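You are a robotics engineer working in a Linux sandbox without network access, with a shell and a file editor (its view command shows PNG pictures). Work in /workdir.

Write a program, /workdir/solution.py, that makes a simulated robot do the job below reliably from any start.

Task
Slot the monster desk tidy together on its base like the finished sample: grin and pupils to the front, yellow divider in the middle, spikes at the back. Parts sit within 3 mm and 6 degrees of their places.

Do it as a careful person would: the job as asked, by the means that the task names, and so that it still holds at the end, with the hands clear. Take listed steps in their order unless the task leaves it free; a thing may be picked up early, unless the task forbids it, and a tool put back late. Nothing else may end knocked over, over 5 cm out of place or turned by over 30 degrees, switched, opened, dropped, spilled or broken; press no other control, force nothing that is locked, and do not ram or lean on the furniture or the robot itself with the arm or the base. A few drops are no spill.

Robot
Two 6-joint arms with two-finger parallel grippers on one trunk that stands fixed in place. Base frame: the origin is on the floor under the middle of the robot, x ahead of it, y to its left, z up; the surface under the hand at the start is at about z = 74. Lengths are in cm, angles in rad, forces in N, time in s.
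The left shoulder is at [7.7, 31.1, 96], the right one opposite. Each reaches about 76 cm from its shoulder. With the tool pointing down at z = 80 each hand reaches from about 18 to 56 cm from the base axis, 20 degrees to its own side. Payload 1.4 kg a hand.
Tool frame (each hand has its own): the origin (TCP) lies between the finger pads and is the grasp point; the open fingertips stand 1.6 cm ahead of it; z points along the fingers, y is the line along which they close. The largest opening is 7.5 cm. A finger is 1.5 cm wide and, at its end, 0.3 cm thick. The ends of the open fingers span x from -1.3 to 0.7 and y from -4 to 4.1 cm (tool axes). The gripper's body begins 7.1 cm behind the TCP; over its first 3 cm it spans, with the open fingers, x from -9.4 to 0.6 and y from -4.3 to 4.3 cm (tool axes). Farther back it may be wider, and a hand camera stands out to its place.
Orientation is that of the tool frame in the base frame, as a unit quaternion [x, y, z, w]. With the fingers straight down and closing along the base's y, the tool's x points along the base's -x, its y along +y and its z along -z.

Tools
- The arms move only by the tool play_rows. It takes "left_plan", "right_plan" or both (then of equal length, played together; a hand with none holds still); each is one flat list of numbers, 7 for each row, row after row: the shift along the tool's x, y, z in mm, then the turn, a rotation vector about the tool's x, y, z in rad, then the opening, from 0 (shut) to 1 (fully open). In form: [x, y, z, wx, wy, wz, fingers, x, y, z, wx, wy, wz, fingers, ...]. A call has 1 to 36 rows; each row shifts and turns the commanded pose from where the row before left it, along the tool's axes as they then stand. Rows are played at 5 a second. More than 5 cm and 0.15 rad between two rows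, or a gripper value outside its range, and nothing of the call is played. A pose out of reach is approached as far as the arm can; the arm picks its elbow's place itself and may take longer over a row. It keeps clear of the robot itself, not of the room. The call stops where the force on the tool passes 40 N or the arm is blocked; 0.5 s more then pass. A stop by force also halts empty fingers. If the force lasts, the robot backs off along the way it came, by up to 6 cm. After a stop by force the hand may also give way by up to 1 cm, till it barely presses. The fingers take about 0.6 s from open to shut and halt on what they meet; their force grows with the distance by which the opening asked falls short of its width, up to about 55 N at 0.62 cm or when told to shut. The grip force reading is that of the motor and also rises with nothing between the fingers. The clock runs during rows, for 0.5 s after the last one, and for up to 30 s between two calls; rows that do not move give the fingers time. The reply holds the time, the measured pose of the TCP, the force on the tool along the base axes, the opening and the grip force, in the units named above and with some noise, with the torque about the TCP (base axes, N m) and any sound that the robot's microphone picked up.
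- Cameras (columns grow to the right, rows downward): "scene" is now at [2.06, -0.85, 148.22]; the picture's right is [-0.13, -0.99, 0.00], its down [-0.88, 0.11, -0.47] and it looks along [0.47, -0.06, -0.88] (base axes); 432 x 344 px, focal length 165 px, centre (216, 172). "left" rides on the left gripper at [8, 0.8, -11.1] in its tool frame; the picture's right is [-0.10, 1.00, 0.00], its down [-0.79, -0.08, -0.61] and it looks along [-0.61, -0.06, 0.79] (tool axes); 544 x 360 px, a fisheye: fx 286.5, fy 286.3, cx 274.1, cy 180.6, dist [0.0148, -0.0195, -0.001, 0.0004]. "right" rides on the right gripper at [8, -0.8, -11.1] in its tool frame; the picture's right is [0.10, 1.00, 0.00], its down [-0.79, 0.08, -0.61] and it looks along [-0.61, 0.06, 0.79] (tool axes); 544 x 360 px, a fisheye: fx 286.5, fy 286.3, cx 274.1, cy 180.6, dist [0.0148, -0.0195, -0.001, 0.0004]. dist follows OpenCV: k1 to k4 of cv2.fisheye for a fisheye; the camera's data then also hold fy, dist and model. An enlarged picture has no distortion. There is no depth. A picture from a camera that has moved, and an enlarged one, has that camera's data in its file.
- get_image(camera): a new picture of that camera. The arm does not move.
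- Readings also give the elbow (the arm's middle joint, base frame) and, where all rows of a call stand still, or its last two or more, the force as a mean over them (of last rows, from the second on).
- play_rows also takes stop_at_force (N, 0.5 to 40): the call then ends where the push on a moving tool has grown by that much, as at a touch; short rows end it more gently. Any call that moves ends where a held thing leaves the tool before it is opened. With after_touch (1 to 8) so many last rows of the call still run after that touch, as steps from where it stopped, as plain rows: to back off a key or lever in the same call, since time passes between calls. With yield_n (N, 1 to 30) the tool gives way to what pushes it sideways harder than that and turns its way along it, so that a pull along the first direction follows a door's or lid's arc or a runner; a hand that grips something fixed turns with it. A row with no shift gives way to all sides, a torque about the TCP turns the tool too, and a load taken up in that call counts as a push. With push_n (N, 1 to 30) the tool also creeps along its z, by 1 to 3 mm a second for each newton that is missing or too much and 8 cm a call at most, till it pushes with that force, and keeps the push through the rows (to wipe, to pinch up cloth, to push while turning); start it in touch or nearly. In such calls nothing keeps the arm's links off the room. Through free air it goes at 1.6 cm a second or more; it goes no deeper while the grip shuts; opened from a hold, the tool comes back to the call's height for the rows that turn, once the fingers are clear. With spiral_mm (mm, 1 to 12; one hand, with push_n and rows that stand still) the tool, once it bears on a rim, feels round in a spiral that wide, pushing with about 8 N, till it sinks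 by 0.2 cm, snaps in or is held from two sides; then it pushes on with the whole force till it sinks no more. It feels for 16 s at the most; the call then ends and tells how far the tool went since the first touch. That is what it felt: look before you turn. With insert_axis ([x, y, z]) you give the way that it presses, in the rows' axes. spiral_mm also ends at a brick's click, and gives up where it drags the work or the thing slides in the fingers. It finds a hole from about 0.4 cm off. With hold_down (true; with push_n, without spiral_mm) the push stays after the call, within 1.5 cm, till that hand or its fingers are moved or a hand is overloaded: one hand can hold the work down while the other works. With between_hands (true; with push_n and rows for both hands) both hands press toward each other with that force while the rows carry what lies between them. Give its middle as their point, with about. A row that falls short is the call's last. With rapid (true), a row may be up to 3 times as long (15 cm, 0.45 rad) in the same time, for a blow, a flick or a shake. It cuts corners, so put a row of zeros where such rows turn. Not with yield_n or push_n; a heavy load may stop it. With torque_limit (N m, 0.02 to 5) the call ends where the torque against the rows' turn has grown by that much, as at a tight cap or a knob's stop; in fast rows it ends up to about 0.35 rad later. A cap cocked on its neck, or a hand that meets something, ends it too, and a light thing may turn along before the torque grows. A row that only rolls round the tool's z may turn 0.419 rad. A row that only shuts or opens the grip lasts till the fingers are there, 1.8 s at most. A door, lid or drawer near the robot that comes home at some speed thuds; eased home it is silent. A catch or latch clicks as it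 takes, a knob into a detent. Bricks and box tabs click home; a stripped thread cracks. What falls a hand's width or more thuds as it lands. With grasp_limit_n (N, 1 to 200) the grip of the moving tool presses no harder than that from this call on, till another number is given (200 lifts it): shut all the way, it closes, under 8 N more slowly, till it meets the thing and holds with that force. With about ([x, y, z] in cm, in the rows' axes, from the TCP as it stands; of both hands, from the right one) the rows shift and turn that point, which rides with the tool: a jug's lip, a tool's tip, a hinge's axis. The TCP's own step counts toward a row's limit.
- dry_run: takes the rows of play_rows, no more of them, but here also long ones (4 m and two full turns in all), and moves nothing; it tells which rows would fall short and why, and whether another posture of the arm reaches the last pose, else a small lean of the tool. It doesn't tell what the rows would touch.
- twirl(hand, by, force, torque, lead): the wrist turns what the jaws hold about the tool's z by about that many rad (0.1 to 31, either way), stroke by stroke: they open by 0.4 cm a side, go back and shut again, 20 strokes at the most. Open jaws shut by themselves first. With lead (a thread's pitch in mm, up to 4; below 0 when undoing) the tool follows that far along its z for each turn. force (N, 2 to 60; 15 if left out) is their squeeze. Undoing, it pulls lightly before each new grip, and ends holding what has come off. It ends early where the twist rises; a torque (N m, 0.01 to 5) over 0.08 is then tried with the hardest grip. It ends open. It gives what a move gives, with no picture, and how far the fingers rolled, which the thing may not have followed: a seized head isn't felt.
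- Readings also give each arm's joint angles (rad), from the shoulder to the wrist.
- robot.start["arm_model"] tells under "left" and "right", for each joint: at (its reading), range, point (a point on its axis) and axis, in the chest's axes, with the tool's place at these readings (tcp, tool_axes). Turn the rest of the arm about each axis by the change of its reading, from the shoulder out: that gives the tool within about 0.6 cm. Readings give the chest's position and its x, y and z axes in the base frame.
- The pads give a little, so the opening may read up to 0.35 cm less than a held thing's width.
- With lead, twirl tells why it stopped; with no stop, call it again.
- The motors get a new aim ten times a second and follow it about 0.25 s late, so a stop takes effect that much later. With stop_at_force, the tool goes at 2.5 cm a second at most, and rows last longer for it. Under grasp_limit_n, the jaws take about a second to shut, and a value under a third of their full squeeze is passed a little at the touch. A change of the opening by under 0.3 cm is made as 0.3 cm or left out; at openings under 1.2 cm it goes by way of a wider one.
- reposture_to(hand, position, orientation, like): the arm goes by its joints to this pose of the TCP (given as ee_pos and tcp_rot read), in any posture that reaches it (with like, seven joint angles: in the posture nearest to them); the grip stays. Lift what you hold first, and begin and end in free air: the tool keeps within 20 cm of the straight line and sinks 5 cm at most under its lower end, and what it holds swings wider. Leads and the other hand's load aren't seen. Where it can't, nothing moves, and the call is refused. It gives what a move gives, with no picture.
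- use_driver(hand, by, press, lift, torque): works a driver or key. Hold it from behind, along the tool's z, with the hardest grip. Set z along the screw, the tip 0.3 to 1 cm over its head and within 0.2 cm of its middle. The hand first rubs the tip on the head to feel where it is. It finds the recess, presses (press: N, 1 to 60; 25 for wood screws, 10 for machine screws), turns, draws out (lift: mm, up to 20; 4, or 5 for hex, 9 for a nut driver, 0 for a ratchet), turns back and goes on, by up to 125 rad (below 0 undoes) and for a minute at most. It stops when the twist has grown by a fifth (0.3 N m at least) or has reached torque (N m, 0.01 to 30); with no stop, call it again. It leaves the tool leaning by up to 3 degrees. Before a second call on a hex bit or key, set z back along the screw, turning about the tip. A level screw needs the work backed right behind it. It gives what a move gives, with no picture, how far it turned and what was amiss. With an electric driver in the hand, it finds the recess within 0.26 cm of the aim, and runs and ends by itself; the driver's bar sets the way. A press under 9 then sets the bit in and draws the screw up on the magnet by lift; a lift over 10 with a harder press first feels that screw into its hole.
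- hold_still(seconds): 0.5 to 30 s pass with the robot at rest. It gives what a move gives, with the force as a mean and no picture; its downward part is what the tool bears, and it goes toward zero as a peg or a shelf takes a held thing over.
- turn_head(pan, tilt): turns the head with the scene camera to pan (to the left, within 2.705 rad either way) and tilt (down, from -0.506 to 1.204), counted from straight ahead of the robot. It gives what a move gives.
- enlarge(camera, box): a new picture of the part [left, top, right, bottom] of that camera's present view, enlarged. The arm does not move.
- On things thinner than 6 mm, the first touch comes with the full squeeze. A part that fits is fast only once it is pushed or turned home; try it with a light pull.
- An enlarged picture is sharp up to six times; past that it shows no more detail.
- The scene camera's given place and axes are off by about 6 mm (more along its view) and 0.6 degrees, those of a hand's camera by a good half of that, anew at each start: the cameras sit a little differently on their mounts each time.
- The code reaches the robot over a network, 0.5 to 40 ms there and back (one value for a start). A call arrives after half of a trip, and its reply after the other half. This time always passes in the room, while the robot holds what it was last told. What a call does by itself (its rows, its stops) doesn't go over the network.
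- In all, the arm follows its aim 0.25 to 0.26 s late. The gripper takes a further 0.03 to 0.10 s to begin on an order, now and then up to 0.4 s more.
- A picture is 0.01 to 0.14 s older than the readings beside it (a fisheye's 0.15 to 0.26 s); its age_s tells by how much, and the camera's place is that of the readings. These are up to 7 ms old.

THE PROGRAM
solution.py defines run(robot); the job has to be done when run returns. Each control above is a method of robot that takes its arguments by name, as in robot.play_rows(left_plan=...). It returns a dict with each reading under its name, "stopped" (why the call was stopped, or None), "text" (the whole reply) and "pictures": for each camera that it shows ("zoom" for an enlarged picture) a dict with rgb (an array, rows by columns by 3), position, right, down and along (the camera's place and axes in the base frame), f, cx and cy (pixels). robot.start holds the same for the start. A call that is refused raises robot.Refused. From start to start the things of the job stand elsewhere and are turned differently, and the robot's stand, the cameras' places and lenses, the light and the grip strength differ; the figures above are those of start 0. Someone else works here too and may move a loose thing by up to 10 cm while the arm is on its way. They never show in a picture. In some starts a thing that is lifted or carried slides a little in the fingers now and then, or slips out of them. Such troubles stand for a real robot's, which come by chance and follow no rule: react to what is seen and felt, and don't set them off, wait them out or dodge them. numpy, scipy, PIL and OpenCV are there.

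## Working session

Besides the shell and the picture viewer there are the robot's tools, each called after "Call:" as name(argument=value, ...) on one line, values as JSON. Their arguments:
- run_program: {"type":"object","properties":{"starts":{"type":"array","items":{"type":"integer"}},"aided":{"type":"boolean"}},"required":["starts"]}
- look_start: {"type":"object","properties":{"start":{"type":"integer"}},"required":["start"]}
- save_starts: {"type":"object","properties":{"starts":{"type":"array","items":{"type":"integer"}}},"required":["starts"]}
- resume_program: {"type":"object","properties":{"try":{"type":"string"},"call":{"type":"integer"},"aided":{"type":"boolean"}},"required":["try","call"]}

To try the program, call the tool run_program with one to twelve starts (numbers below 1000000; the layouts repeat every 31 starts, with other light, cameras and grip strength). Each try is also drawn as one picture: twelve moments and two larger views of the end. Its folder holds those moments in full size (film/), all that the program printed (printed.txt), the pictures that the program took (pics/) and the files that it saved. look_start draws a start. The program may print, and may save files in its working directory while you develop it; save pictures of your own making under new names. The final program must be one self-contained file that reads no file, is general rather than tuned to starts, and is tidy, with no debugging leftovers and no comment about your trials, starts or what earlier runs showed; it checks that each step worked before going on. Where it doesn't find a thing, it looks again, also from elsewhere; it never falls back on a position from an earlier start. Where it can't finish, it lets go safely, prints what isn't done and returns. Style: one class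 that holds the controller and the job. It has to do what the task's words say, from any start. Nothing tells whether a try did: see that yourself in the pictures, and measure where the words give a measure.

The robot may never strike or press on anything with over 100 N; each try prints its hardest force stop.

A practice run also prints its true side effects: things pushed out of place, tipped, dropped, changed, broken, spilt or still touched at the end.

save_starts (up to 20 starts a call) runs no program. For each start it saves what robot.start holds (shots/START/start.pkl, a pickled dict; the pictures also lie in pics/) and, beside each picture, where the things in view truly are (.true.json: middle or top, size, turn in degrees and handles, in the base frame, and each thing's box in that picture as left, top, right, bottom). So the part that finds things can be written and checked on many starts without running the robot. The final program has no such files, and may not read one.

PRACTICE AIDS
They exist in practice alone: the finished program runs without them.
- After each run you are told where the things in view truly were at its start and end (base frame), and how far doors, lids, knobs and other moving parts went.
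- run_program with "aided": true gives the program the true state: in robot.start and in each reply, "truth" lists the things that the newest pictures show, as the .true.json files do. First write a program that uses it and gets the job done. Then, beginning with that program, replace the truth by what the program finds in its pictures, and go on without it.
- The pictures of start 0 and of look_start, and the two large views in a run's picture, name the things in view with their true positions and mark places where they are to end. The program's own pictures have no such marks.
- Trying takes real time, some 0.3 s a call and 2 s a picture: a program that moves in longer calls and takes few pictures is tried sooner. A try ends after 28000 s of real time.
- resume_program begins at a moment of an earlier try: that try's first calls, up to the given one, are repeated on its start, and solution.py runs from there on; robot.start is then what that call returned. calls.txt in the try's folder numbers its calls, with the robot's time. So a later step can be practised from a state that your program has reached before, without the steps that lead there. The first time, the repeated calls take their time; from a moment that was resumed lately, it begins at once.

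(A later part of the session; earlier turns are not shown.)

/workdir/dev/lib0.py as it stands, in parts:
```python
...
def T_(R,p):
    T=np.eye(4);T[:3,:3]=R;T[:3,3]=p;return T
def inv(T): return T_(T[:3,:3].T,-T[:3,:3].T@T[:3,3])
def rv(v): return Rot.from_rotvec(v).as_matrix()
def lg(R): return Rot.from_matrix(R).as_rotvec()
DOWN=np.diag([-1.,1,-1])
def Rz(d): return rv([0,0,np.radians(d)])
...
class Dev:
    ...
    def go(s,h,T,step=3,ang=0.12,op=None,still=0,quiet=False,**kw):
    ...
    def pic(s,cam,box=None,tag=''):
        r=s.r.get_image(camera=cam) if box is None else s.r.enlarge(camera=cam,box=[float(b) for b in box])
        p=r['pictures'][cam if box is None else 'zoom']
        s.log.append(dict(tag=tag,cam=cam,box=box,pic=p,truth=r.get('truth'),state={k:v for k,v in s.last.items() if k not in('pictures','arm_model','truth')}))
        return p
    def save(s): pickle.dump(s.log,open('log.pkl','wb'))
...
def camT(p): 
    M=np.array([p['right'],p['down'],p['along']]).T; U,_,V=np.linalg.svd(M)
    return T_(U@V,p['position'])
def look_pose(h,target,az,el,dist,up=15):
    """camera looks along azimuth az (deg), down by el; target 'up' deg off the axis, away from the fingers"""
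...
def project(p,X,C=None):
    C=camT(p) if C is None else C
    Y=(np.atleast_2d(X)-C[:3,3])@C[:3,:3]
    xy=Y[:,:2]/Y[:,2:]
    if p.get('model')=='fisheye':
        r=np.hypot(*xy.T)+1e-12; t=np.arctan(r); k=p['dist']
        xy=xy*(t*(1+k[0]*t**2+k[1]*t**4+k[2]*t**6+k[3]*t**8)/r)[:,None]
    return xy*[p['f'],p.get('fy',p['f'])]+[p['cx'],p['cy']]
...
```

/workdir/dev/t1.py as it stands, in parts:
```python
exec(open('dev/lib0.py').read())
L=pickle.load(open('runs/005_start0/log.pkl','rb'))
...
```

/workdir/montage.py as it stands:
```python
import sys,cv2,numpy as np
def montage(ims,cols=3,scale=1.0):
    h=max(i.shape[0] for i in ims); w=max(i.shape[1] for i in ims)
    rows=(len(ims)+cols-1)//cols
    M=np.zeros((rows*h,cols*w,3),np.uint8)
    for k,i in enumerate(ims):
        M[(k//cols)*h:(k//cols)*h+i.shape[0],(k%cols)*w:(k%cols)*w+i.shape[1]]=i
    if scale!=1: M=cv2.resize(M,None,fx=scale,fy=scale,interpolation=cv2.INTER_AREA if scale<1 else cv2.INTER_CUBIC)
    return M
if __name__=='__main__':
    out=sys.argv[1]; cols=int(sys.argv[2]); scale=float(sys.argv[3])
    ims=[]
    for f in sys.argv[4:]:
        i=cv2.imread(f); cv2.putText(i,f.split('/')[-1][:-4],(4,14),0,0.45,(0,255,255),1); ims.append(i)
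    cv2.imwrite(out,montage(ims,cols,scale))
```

View /workdir/v/m.png

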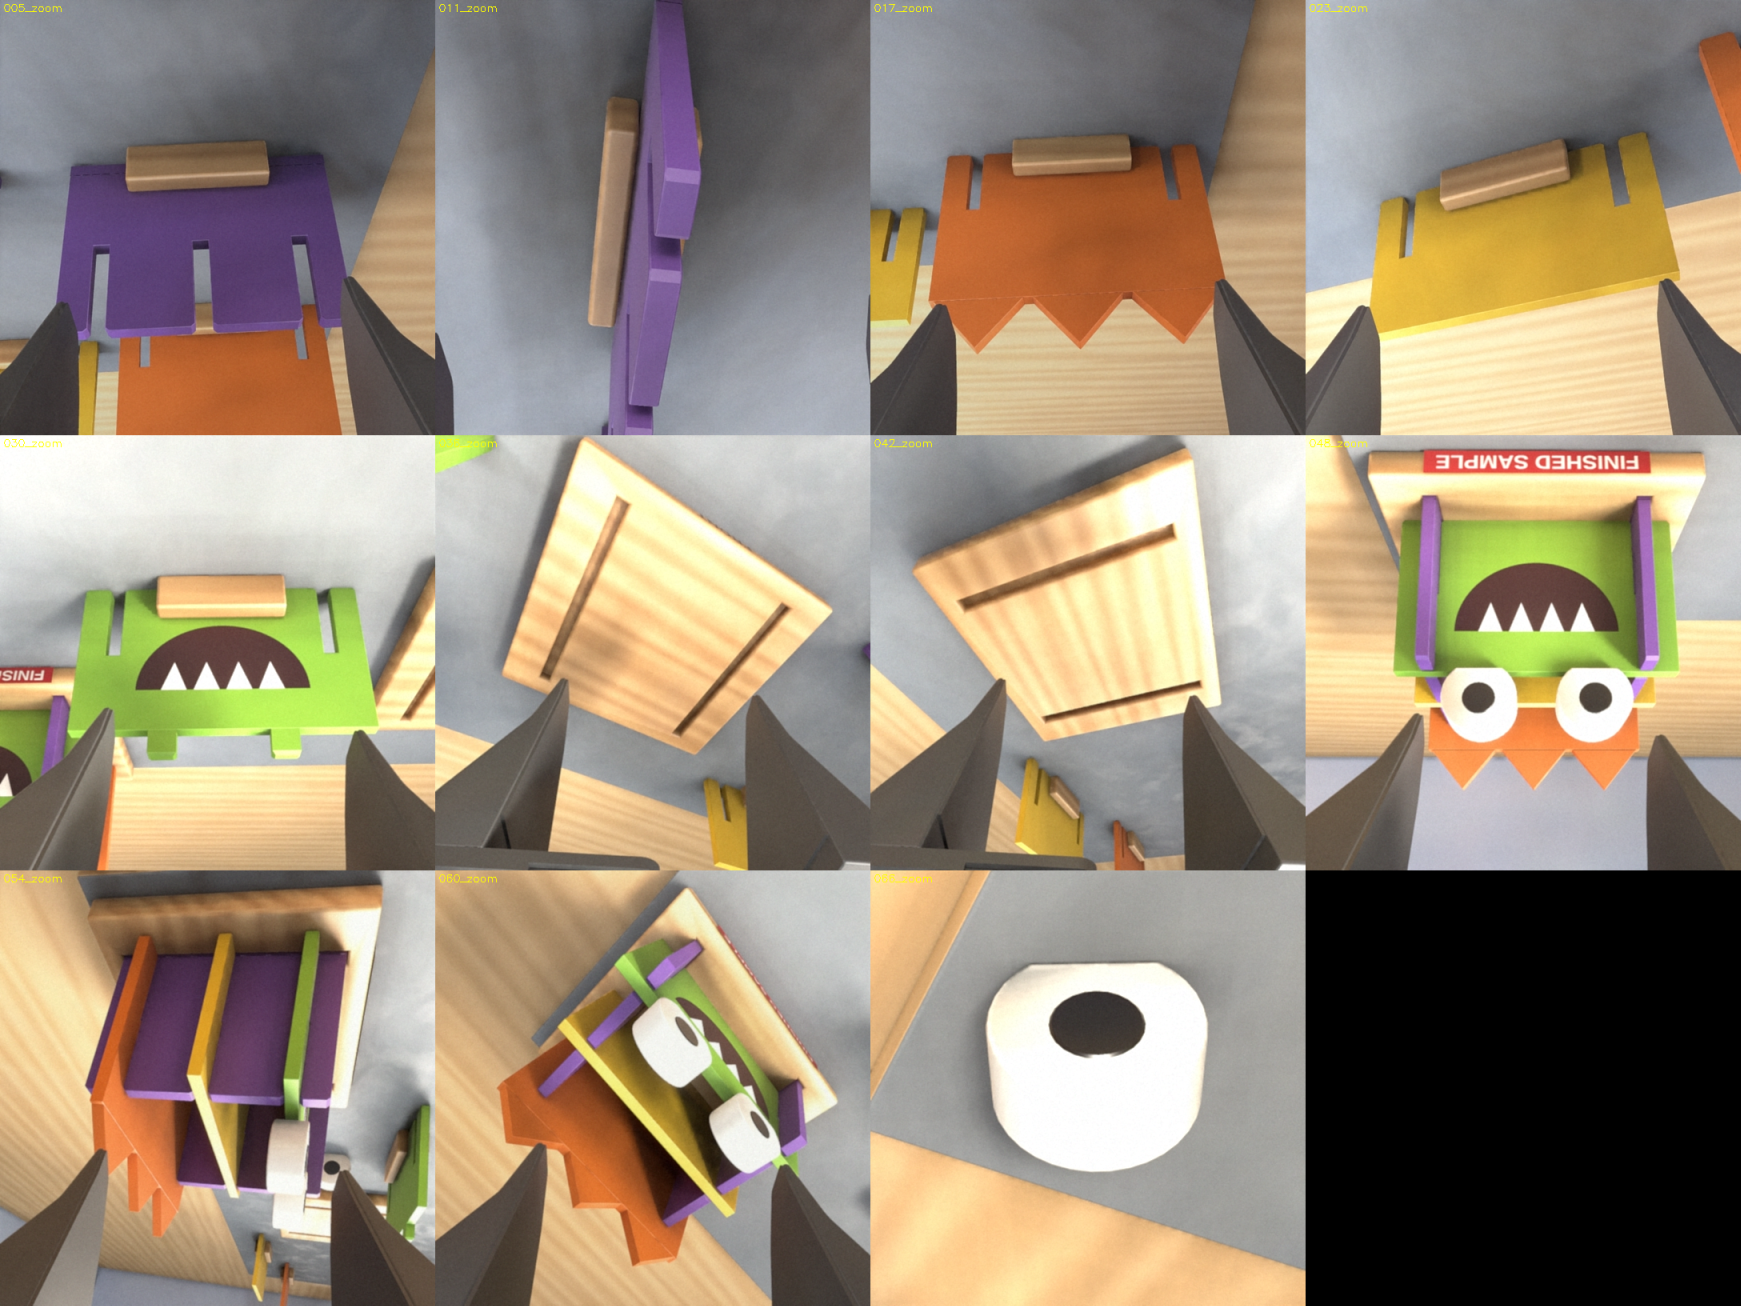

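View /workdir/v/m2.png

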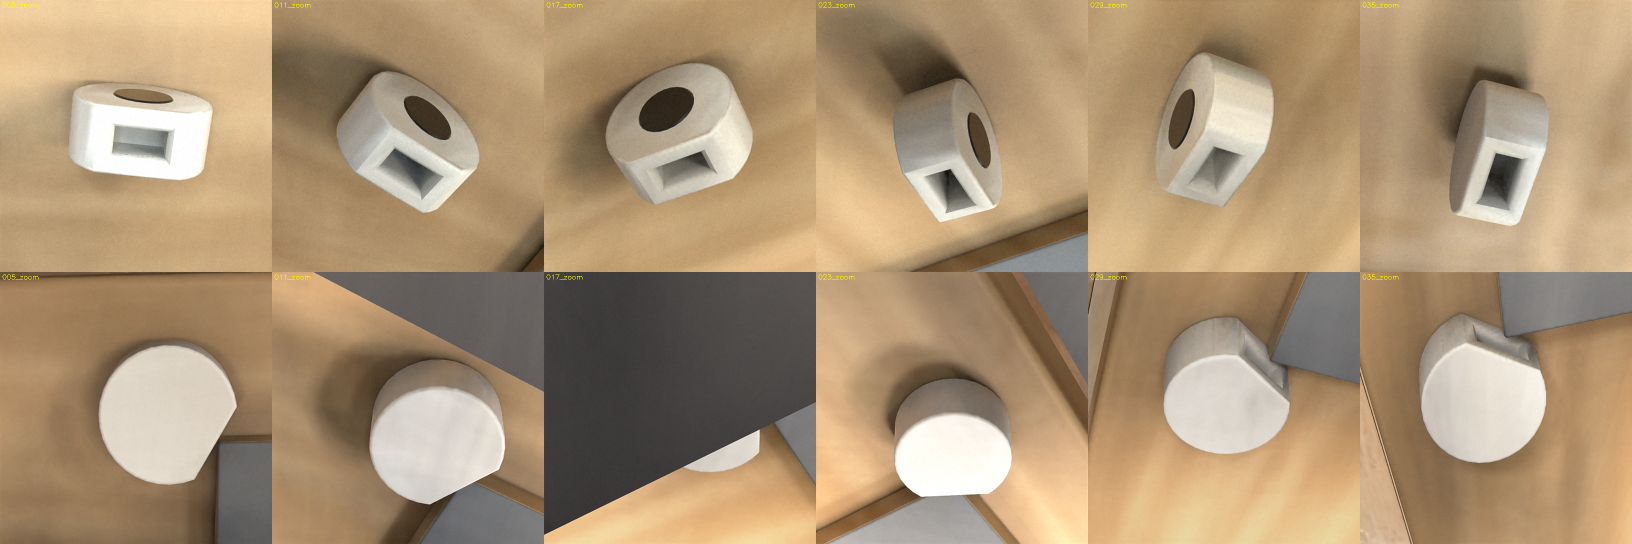

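```bash
cd /workdir; cat > dev/meas.py <<'E'
exec(open('dev/lib0.py').read())
from scipy.optimize import least_squares
from scipy.ndimage import map_coordinates
L=pickle.load(open('runs/006_start0/log.pkl','rb'))
Z=[e for e in L if e['box'] is not None]
def partT(c,z0=74.9): return T_(Rz(-90),[c[0],c[1],z0])
def pnp(p,T,X,uv):
    C0=camT(p); Xw=np.array(X,float)@T[:3,:3].T+T[:3,3]
    f=lambda x:(project(p,Xw,C0@T_(rv(x[:3]),x[3:]))-uv).ravel()
    r=least_squares(f,np.zeros(6)); print('pnp',np.degrees(r.x[:3]),r.x[3:],np.abs(r.fun).max())
    return C0@T_(rv(r.x[:3]),r.x[3:])
def rectify(p,C,T,y,x0,x1,z0,z1,s=60,axis='y'):
    xs,zs=np.meshgrid(np.arange(x0,x1,1/s),np.arange(z1,z0,-1/s))
    X=np.stack([xs,0*xs+y,zs] if axis=='y' else [xs,zs,0*xs+y],-1).reshape(-1,3)@T[:3,:3].T+T[:3,3]
    uv=project(p,X,C).reshape(*xs.shape,2).astype(np.float32)
    im=cv2.remap(p['rgb'][...,::-1].copy(),uv[...,0],uv[...,1],cv2.INTER_CUBIC)
    for x in range(int(np.ceil(x0)),int(x1)+1):
        cv2.line(im,(int((x-x0)*s),0),(int((x-x0)*s),12),(0,0,255),1); cv2.putText(im,str(x),(int((x-x0)*s)+2,22),0,0.4,(0,0,255))
    for z in range(int(np.ceil(z0)),int(z1)+1):
        cv2.line(im,(0,int((z1-z)*s)),(12,int((z1-z)*s)),(0,0,255),1); cv2.putText(im,str(z),(14,int((z1-z)*s)+4),0,0.4,(0,0,255))
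    return im
E
python3 - <<'E'
import cv2,numpy as np,glob
fs=sorted(glob.glob('/workdir/runs/006_start0/pics/*zoom.png'))
a=cv2.imread(fs[0])[160:440,50:460]; b=cv2.imread(fs[4])[160:440,70:480]; c=cv2.imread(fs[2])[160:440,60:470]; d=cv2.imread(fs[7])[10:290,60:470]
M=np.vstack([np.hstack([a,b]),np.hstack([c,d])])
cv2.imwrite('/workdir/v/m.png',cv2.resize(M,None,fx=2,fy=2,interpolation=cv2.INTER_CUBIC))
E
```

```text
(no output)
```

View /workdir/v/m.png

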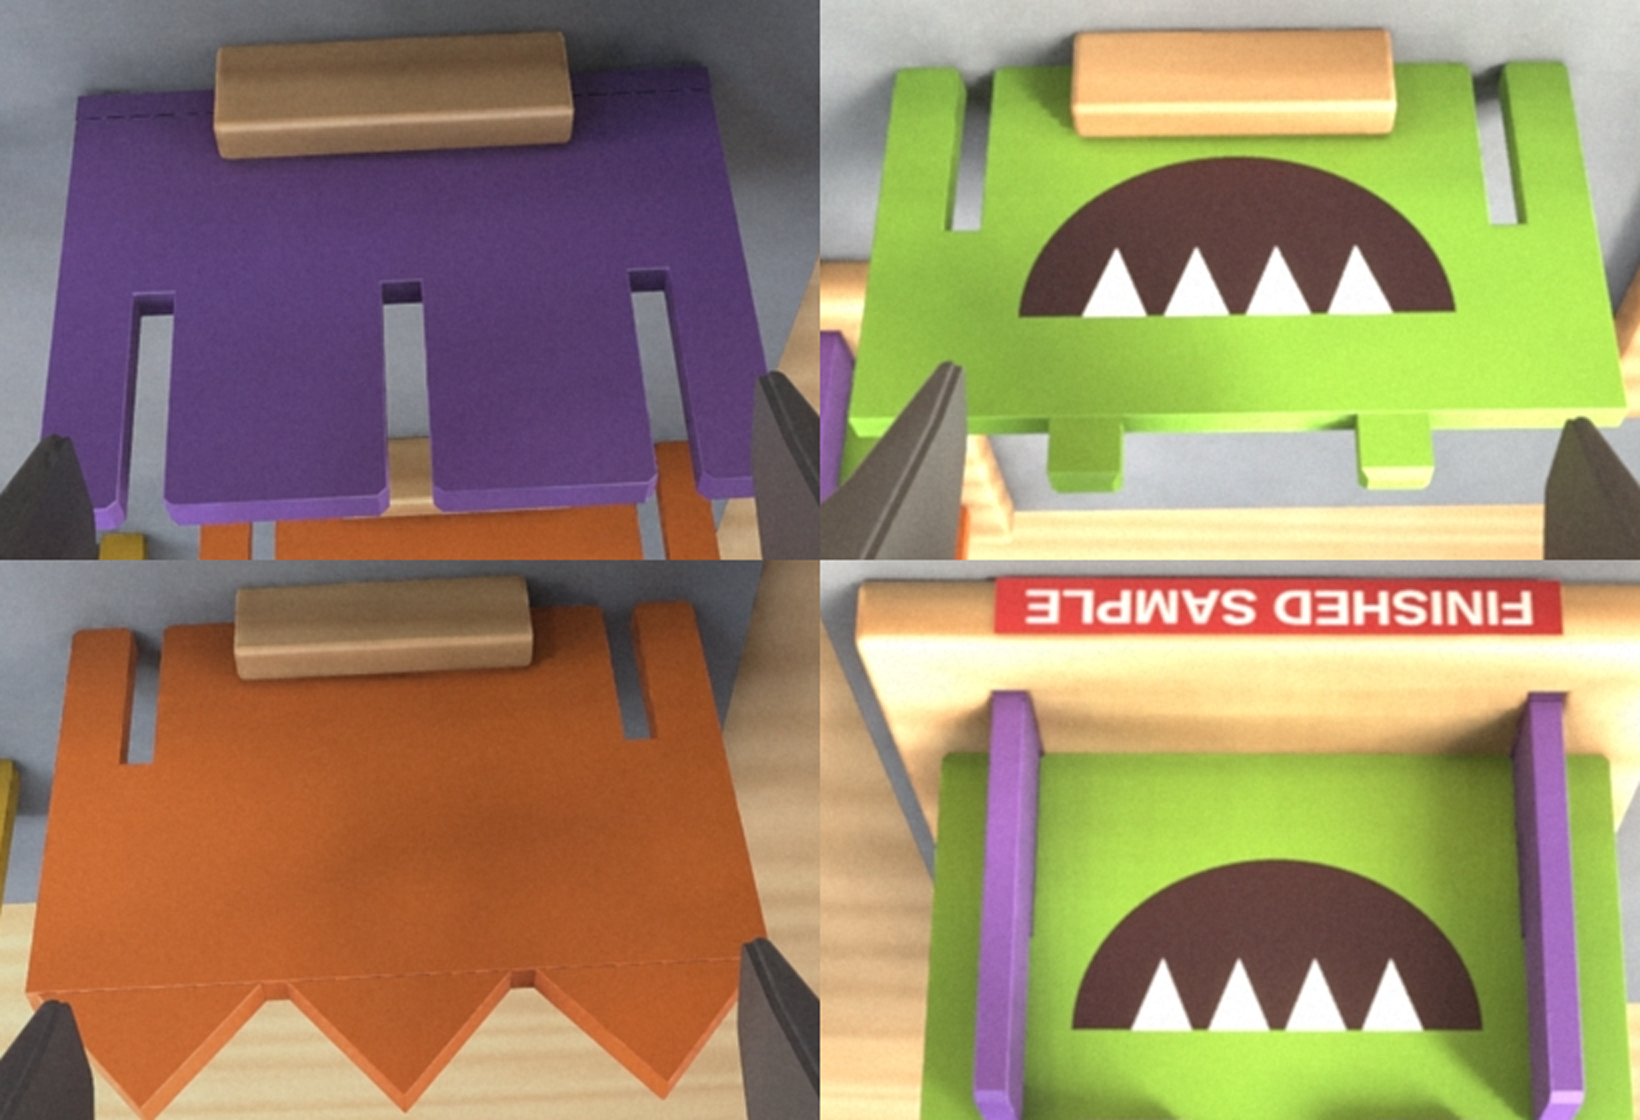

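```bash
cd /workdir; cat >> dev/meas.py <<'E'
def prism(poly,t):
    P=np.array(poly,float); Q=np.roll(P,-1,0)
    if (P[:,0]*Q[:,1]-P[:,1]*Q[:,0]).sum()<0: P=P[::-1]; Q=np.roll(P,-1,0)
    d=Q-P; n=np.stack([d[:,1],0*d[:,0],-d[:,0]],1); n/=np.linalg.norm(n,axis=1)[:,None]
    E=[]
    for i in range(len(P)):
        for s in(-1,1): E.append([[P[i,0],s*t/2,P[i,1]],[Q[i,0],s*t/2,Q[i,1]],[0,s,0],n[i]])
        E.append([[P[i,0],-t/2,P[i,1]],[P[i,0],t/2,P[i,1]],n[i-1],n[i]])
    return np.array(E,float),P
def hidden(X,c,poly,t):
    m=np.zeros((800,800),np.uint8); cv2.fillPoly(m,[np.round((poly*50+[400,50])*16).astype(np.int32)],1,shift=4); m=cv2.erode(m,np.ones((3,3),np.uint8))
    D=c-X; lo=np.array([poly[:,0].min(),-t/2+.01,poly[:,1].min()]); hi=np.array([poly[:,0].max(),t/2-.01,poly[:,1].max()])
    a=(lo-X)/D; b=(hi-X)/D; t0=np.maximum(np.minimum(a,b).max(1),0); t1=np.maximum(a,b).min(1)
    S=X[:,None]+D[:,None]*(t0[:,None]+(t1-t0)[:,None]*np.linspace(0,1,30))[...,None]
    h=m[np.clip((S[...,2]*50+50).round().astype(int),0,799),np.clip((S[...,0]*50+400).round().astype(int),0,799)].any(1)
    return h&(t1>t0)
def fit(p,C,T,shape,par,free,Rs=(10,6,4,3,3,3),extra=None,out=None,hide=True):
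    img=cv2.GaussianBlur(p['rgb'].astype(np.float32),(0,0),0.8); par=dict(par)
    for it,R in enumerate(Rs):
        E,poly,t=shape(par)
        ln=np.linalg.norm(E[:,1]-E[:,0],axis=1)
        idx=np.concatenate([[i]*max(1,int(l/0.12)) for i,l in enumerate(ln)]); fr=np.concatenate([(np.arange(max(1,int(l/0.12)))+.5)/max(1,int(l/0.12)) for l in ln])
        pts=lambda E:E[idx,0]+fr[:,None]*(E[idx,1]-E[idx,0])
        X=pts(E); c=(inv(T)@C)[:3,3]; v=c-X
        f1=(v*E[idx,2]).sum(1)>0; f2=(v*E[idx,3]).sum(1)>0
        ok=(f1|f2)
        if hide: ok&=~hidden(X,c,poly,t)
        if extra: ok&=extra(X,f1^f2)
        idx=idx[ok]; fr=fr[ok]; X=X[ok]; sil=(f1^f2)[ok]
        W=lambda X:X@T[:3,:3].T+T[:3,3]
        uv=project(p,W(X),C); tg=project(p,W(X+1e-3*(E[idx,1]-E[idx,0])),C)-uv; tg/=np.linalg.norm(tg,axis=1)[:,None]; n=np.stack([tg[:,1],-tg[:,0]],1)
        s=np.arange(-R-1,R+1.01,0.25)
        prof=0
        for k in(-1,0,1):
            G=(uv[:,None]+n[:,None]*s[:,None]+k*tg[:,None]).astype(np.float32)
            prof=prof+cv2.remap(img,G[...,0]-0.5,G[...,1]-0.5,cv2.INTER_CUBIC)/3
        g=np.linalg.norm(prof[:,4:]-prof[:,:-4],axis=2); s=s[2:-2]
        j=np.argmax(g*np.exp(-0.5*(s/R)**2),1); ar=np.arange(len(j))
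        for _ in range(4):
            j=np.clip(j,1,len(s)-2); j=j+np.argmax(np.stack([g[ar,j-1],g[ar,j],g[ar,j+1]],1),1)-1
        good=(j>0)&(j<len(s)-1); j=np.clip(j,1,len(s)-2)
        a,b,c_=g[ar,j-1],g[ar,j],g[ar,j+1]; off=s[j]+0.25*0.5*(a-c_)/(a-2*b+c_-1e-9); good&=b>5
        w=np.where(good,np.minimum(1,b/15),0); tgt=uv+n*np.where(good,off,0)[:,None]
        fk=free if it>0 else []
        def res(x):
            q={**par,**dict(zip(fk,x[6:]))}
            return np.r_[w*((project(p,W(pts(shape(q)[0])),C@T_(rv(x[:3]),x[3:6]))-tgt)*n).sum(1),0.3*(x[6:]-[par[k] for k in fk])]
        r=least_squares(res,np.r_[np.zeros(6),[par[k] for k in fk]],loss='cauchy',f_scale=R/6)
        C=C@T_(rv(r.x[:3]),r.x[3:6]); par.update(zip(fk,r.x[6:]))
    D=inv(camT(p))@C
    print({k:round(float(par[k]),3) for k in free},'med',np.median(np.abs(r.fun)).round(3),'cam err',np.degrees(lg(D[:3,:3])),D[:3,3])
    if out:
        im=cv2.resize(p['rgb'][...,::-1],None,fx=2,fy=2,interpolation=cv2.INTER_CUBIC)
        uv=project(p,W(pts(shape(par)[0])),C)
        for q,e,ww in zip(uv,r.fun,w): cv2.circle(im,tuple(np.round(q*2*16-8).astype(int)),16,(255,0,0) if ww==0 else (0,255,0) if abs(e)<.6 else (0,0,255),-1,shift=4)
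        cv2.imwrite(out,im)
    return C,par
def side(q):
    W,H,c=q['W']/2,q['H'],q['c']; h=q['sw']/2
    P=[(-W,q['z0']),(W,q['z0']),(W,H)]
    for x in(q['sx'],0,-q['sx']): P+=[(x+h+c,H),(x+h,H-q['cz']),(x+h,q['sz']),(x-h,q['sz']),(x-h,H-q['cz']),(x-h-c,H)]
    P+=[(-W,H)]
    return *prism(P,q['t']),q['t']
def cross(q,top):
    W,H,c=q['W']/2,q['H'],q['c']; h=q['sw']/2
    P=[(-W,0)]
    for x in(-q['sx'],q['sx']): P+=[(x-h-c,0),(x-h,c),(x-h,q['sz']),(x+h,q['sz']),(x+h,c),(x+h+c,0)]
    P+=[(W,0),(W,H)]+top+[(-W,H)]
    return *prism(P,q['t']),q['t']
def face(q):
    top=[]
    for x in(q['tx'],-q['tx']): h=q['tw']/2; top+=[(x+h,q['H']),(x+h,q['th']-q['tc']),(x+h-q['tc'],q['th']),(x-h+q['tc'],q['th']),(x-h,q['th']-q['tc']),(x-h,q['H'])]
    return cross(q,top)
def spiked(q):
    top=[]
    for x in(q['px'],0,-q['px']): top+=[(x+q['pw'],q['H']),(x,q['ph']),(x-q['pw'],q['H'])]
    return cross(q,top)
E
cat > dev/t2.py <<'E'
exec(open('dev/meas.py').read())
noh=lambda X,sil:~((np.abs(X[:,0])<3.3)&(X[:,2]<3))
p=Z[0]['pic'];T=partT([39.5,29])
C=pnp(p,T,[[5.6,-.3,0],[-5.6,-.3,0],[0.35,-.3,4.7],[0.5,-.3,8.7],[3.8,-.3,8.7],[-3.8,-.3,8.7]],np.array([[80,97],[708,67],[383,285],[378,492],[180,503],[645,480]])/2+[50,160])
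fit(p,C,T,side,dict(W=11.2,H=8.7,c=.15,cz=.15,sw=.7,sx=4.3,sz=4.7,t=.6,z0=0),['c','cz','sw','sx','sz','t','z0'],extra=noh,out='v/a.png')
p=Z[4]['pic'];T=partT([41,-20.5])
C=pnp(p,T,[[6.6,-.3,0],[-6.6,-.3,0],[6.6,-.3,8],[-6.6,-.3,8]],(np.array([[897,69],[1565,62],[850,418],[1627,407]])-[820,0])/2+[70,160])
fit(p,C,T,face,dict(W=13.2,H=8,c=.15,sw=.7,sx=5,sz=4,t=.6,tx=2.6,tw=1.2,th=9.2,tc=.1),['c','sw','sx','sz','t','tx','tw','th','tc'],extra=noh,out='v/b.png')
p=Z[2]['pic'];T=partT([52,30])
C=pnp(p,T,[[6.6,-.3,0],[-6.6,-.3,0],[0,-.3,12],[4.4,-.3,12],[-4.4,-.3,12]],(np.array([[73,631],[692,601],[404,1097],[143,1110],[666,1085]])-[0,560])/2+[60,160])
fit(p,C,T,spiked,dict(W=13.2,H=9.5,c=.15,sw=.7,sx=5,sz=4,t=.6,px=4.4,pw=2,ph=12),['c','sw','sx','sz','t','px','pw','H'],extra=noh,out='v/c.png')
cv2.imwrite('v/m.png',np.vstack([cv2.imread(f'v/{k}.png')[330:900,100:1000] for k in 'abc']))
E
python3 dev/t2.py
```

```text
pnp [-3.25   0.205  2.877] [ 0.358 -1.01  -0.847] 6.311352896981873
{'c': -0.012, 'cz': 0.2, 'sw': 0.737, 'sx': 4.408, 'sz': 4.287, 't': 0.669, 'z0': -0.868} med 0.173 cam err [0.476 0.347 2.955] [ 0.287  0.327 -1.458]
pnp [-0.849  0.44   0.513] [-0.377  0.217 -0.444] 0.3625894665740361
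{'c': 0.07, 'sw': 0.698, 'sx': 5.019, 'sz': 4.061, 't': 0.638, 'tx': 2.598, 'tw': 1.205, 'th': 9.095, 'tc': -0.008} med 0.204 cam err [-0.845  0.361  0.445] [-0.342  0.206 -0.394]
pnp [-0.372  0.311  2.885] [ 0.172 -0.165  0.315] 0.7344549969759839
{'c': 0.142, 'sw': 0.682, 'sx': 5.017, 'sz': 4.045, 't': 0.62, 'px': 4.416, 'pw': 1.986, 'H': 9.498} med 0.118 cam err [0.003 0.279 2.902] [0.182 0.001 0.419]
```

View /workdir/v/m.png

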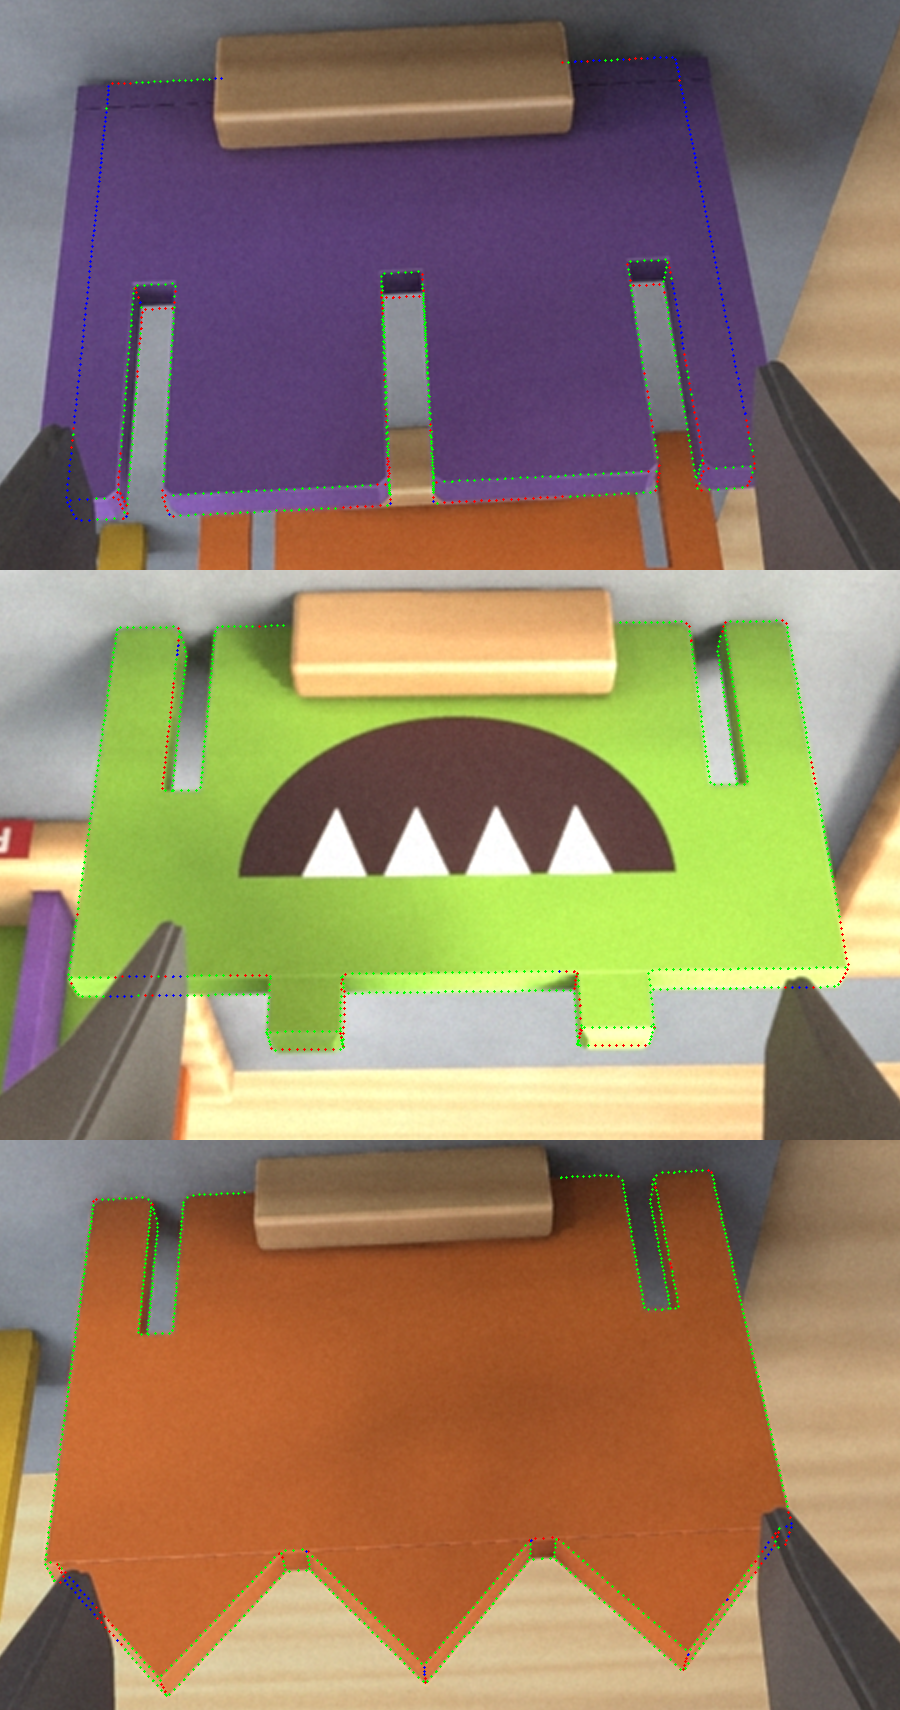

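```bash
cd /workdir; cat >> dev/meas.py <<'E'
def base(q):
    W,D,H=q['W']/2,q['D']/2,1.4; E=[]
    def rect(x0,x1,y0,y1,z,sg):
        c=[(x0,y0),(x1,y0),(x1,y1),(x0,y1)]; n=[(0,-1,0),(1,0,0),(0,1,0),(-1,0,0)]
        for i in range(4): E.append([[*c[i],z],[*c[(i+1)%4],z],[0,0,1],np.array(n[i])*sg])
    rect(-W,W,-D,D,H,1)
    for x in(-q['gx'],q['gx']): rect(x-q['gw']/2,x+q['gw']/2,-q['gl']/2,q['gl']/2,H,-1)
    c=[(-W,-D),(W,-D),(W,D),(-W,D)]; n=[(0,-1,0),(1,0,0),(0,1,0),(-1,0,0)]
    for i in range(4): E.append([[*c[i],0],[*c[(i+1)%4],0],[0,0,-1],n[i]]); E.append([[*c[i],0],[*c[i],H],n[i-1],n[i]])
    return np.array(E,float),None,None
E
cat > dev/t2.py <<'E'
exec(open('dev/meas.py').read())
noh=lambda X,sil:~((np.abs(X[:,0])<3.3)&(X[:,2]<3))
p=Z[0]['pic'];T=partT([39.5,29])
C=pnp(p,T,[[5.6,-.3,0],[-5.6,-.3,0],[0.35,-.3,4.7],[0.5,-.3,8.7],[3.5,-.3,8.7],[-3.5,-.3,8.7]],np.array([[80,97],[708,67],[383,285],[378,492],[180,503],[645,480]])/2+[50,160])
C,q=fit(p,C,T,side,dict(W=11.2,H=8.7,c=.15,cz=.15,sw=.7,sx=4.0,sz=4.7,t=.6,z0=0),['c','cz','sw','sx','sz','t'],extra=noh,out='v/a.png')
A=rectify(p,C,T,-.3,-7,7,-1,9.5)
p=Z[5]['pic'];T=partT([45.5,-3])
uv=(np.array([[584,437],[832,610],[697,753],[503,672]])-[435,435])/0.8
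C=pnp(p,T,[[7.5,-6.8,1.4],[-7.5,-6.8,1.4],[-7.5,6.8,1.4],[7.5,6.8,1.4]],uv)
C,q=fit(p,C,T,base,dict(W=15,D=13.6,gx=5,gw=.7,gl=11.4),['gx','gw','gl'],hide=False,out='v/b.png')
B=rectify(p,C,T,1.4,-8,8,-7.5,7.5,axis='z')
p=Z[6]['pic']
uv=(np.array([[1192,456],[1221,704],[1045,740],[914,570]])-[870,435])/0.8
C=pnp(p,T,[[7.5,-6.8,1.4],[-7.5,-6.8,1.4],[-7.5,6.8,1.4],[7.5,6.8,1.4]],uv)
C,q=fit(p,C,T,base,dict(W=15,D=13.6,gx=5,gw=.7,gl=11.4),['gx','gw','gl'],hide=False,out='v/c.png')
from montage import montage
cv2.imwrite('v/m.png',montage([A,B,cv2.imread('v/b.png')[:900,100:1060],cv2.imread('v/c.png')[:900,50:1010]],2,0.9))
E
PYTHONPATH=. python3 dev/t2.py
```

```text
Traceback (most recent call last):
  File "/workdir/dev/t2.py", line 1, in <module>
    exec(open('dev/meas.py').read())
    ~~~~^^^^^^^^^^^^^^^^^^^^^^^^^^^^
  File "<string>", line 1, in <module>
  File "<string>", line 1, in <module>
ModuleNotFoundError: No module named 'cv2'
```

View /workdir/v/m.png

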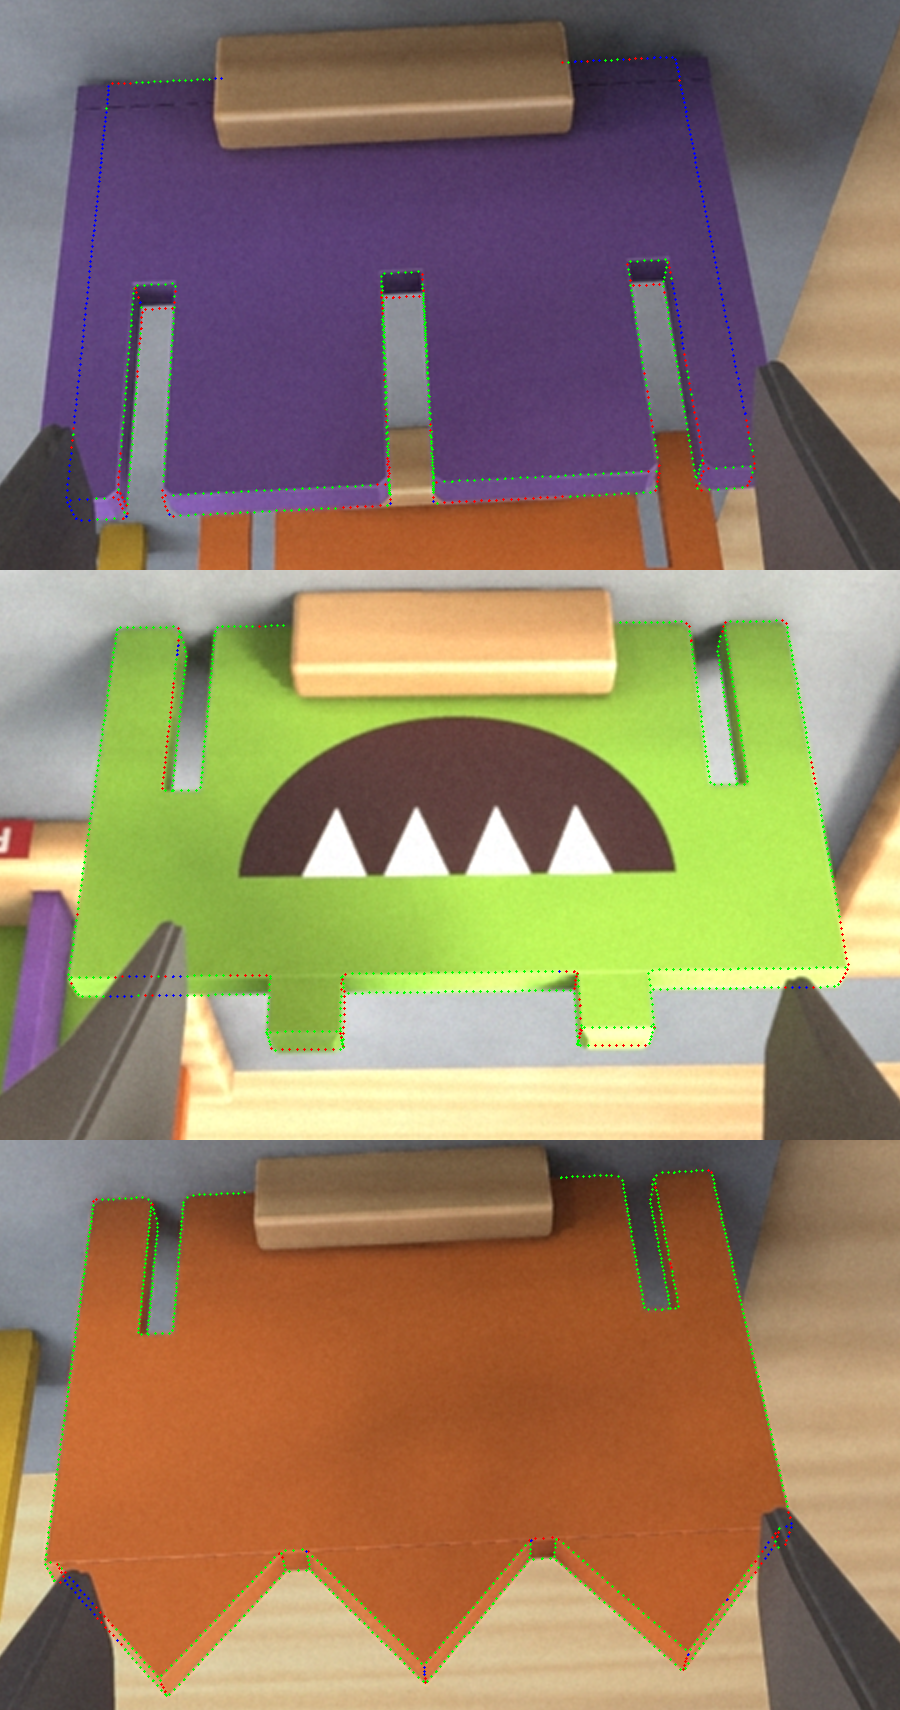

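```bash
cd /workdir; cp montage.py dev/; python3 dev/t2.py
```

```text
pnp [0.434 0.254 2.914] [0.287 0.23  0.349] 2.1527793432476017
{'c': -0.011, 'cz': 0.144, 'sw': 0.672, 'sx': 4.007, 'sz': 4.728, 't': 0.623} med 0.191 cam err [-0.34   0.32   2.967] [ 0.293 -0.057  0.408]
pnp [-0.683 -0.546 -0.396] [-0.002  0.279 -0.447] 2.4359715035287763
{'gx': 5.009, 'gw': 0.665, 'gl': 11.365} med 0.164 cam err [-0.93  -0.252  0.045] [-0.117  0.006 -0.224]
pnp [-0.106 -0.684 -0.715] [ 0.02   0.439 -0.316] 0.6846842575864684
{'gx': 5.026, 'gw': 0.746, 'gl': 11.359} med 0.205 cam err [-0.517 -0.341 -0.584] [-0.079  0.161 -0.223]
```

View /workdir/v/m.png

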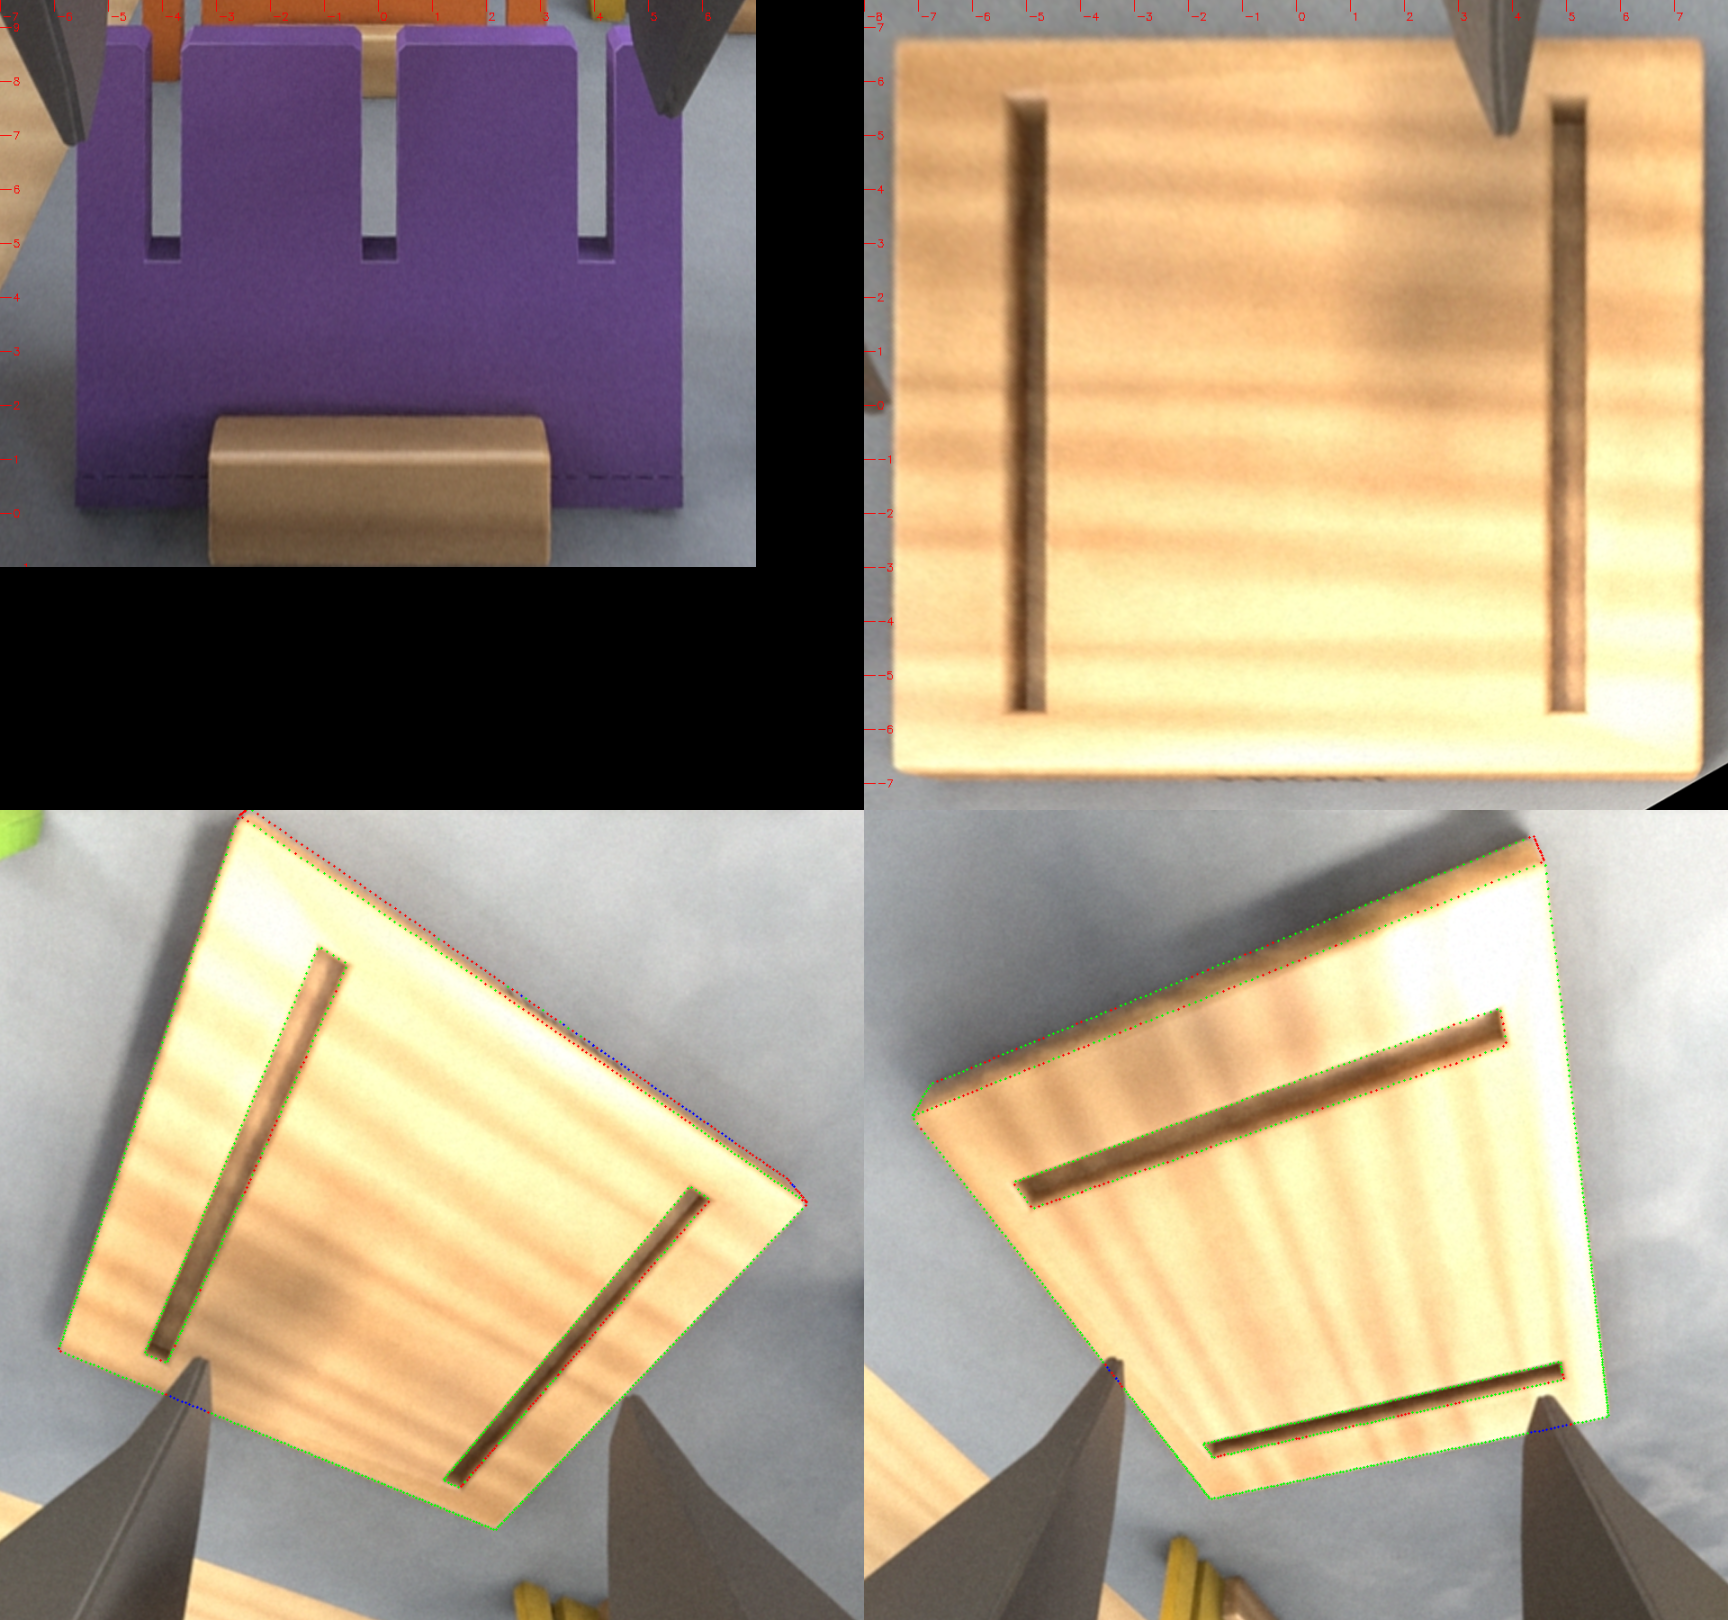

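```bash
cd /workdir; cat > dev/e3.py <<'E'
def run(robot):
    d=Dev(robot)
    c=np.array([30,-12,94.])
    d.go('right',T_(DOWN,c))
    sc,T,roll,zm=look_pose('left',c+[0,0,8],-90,3,36,20); print(sc,roll,zm)
    d.go('left',T,still=2)
    for yaw,op in ((0,0.08),(90,0.08),(90,1),(-90,0.08),(45,0.4)):
        d.go('right',T_(Rz(yaw)@DOWN,c),op=op,still=4)
        d.pic('left')
        p=d.pic('left',[140,0,410,220])
        q=project(d.log[-2]['pic'],c+[0,0,1])[0]
        d.pic('left',[q[0]-48,q[1]-62,q[0]+48,q[1]+34])
        d.pic('right')
    d.save()
E
cat dev/lib0.py dev/e3.py > solution.py
```

```text
(no output)
```

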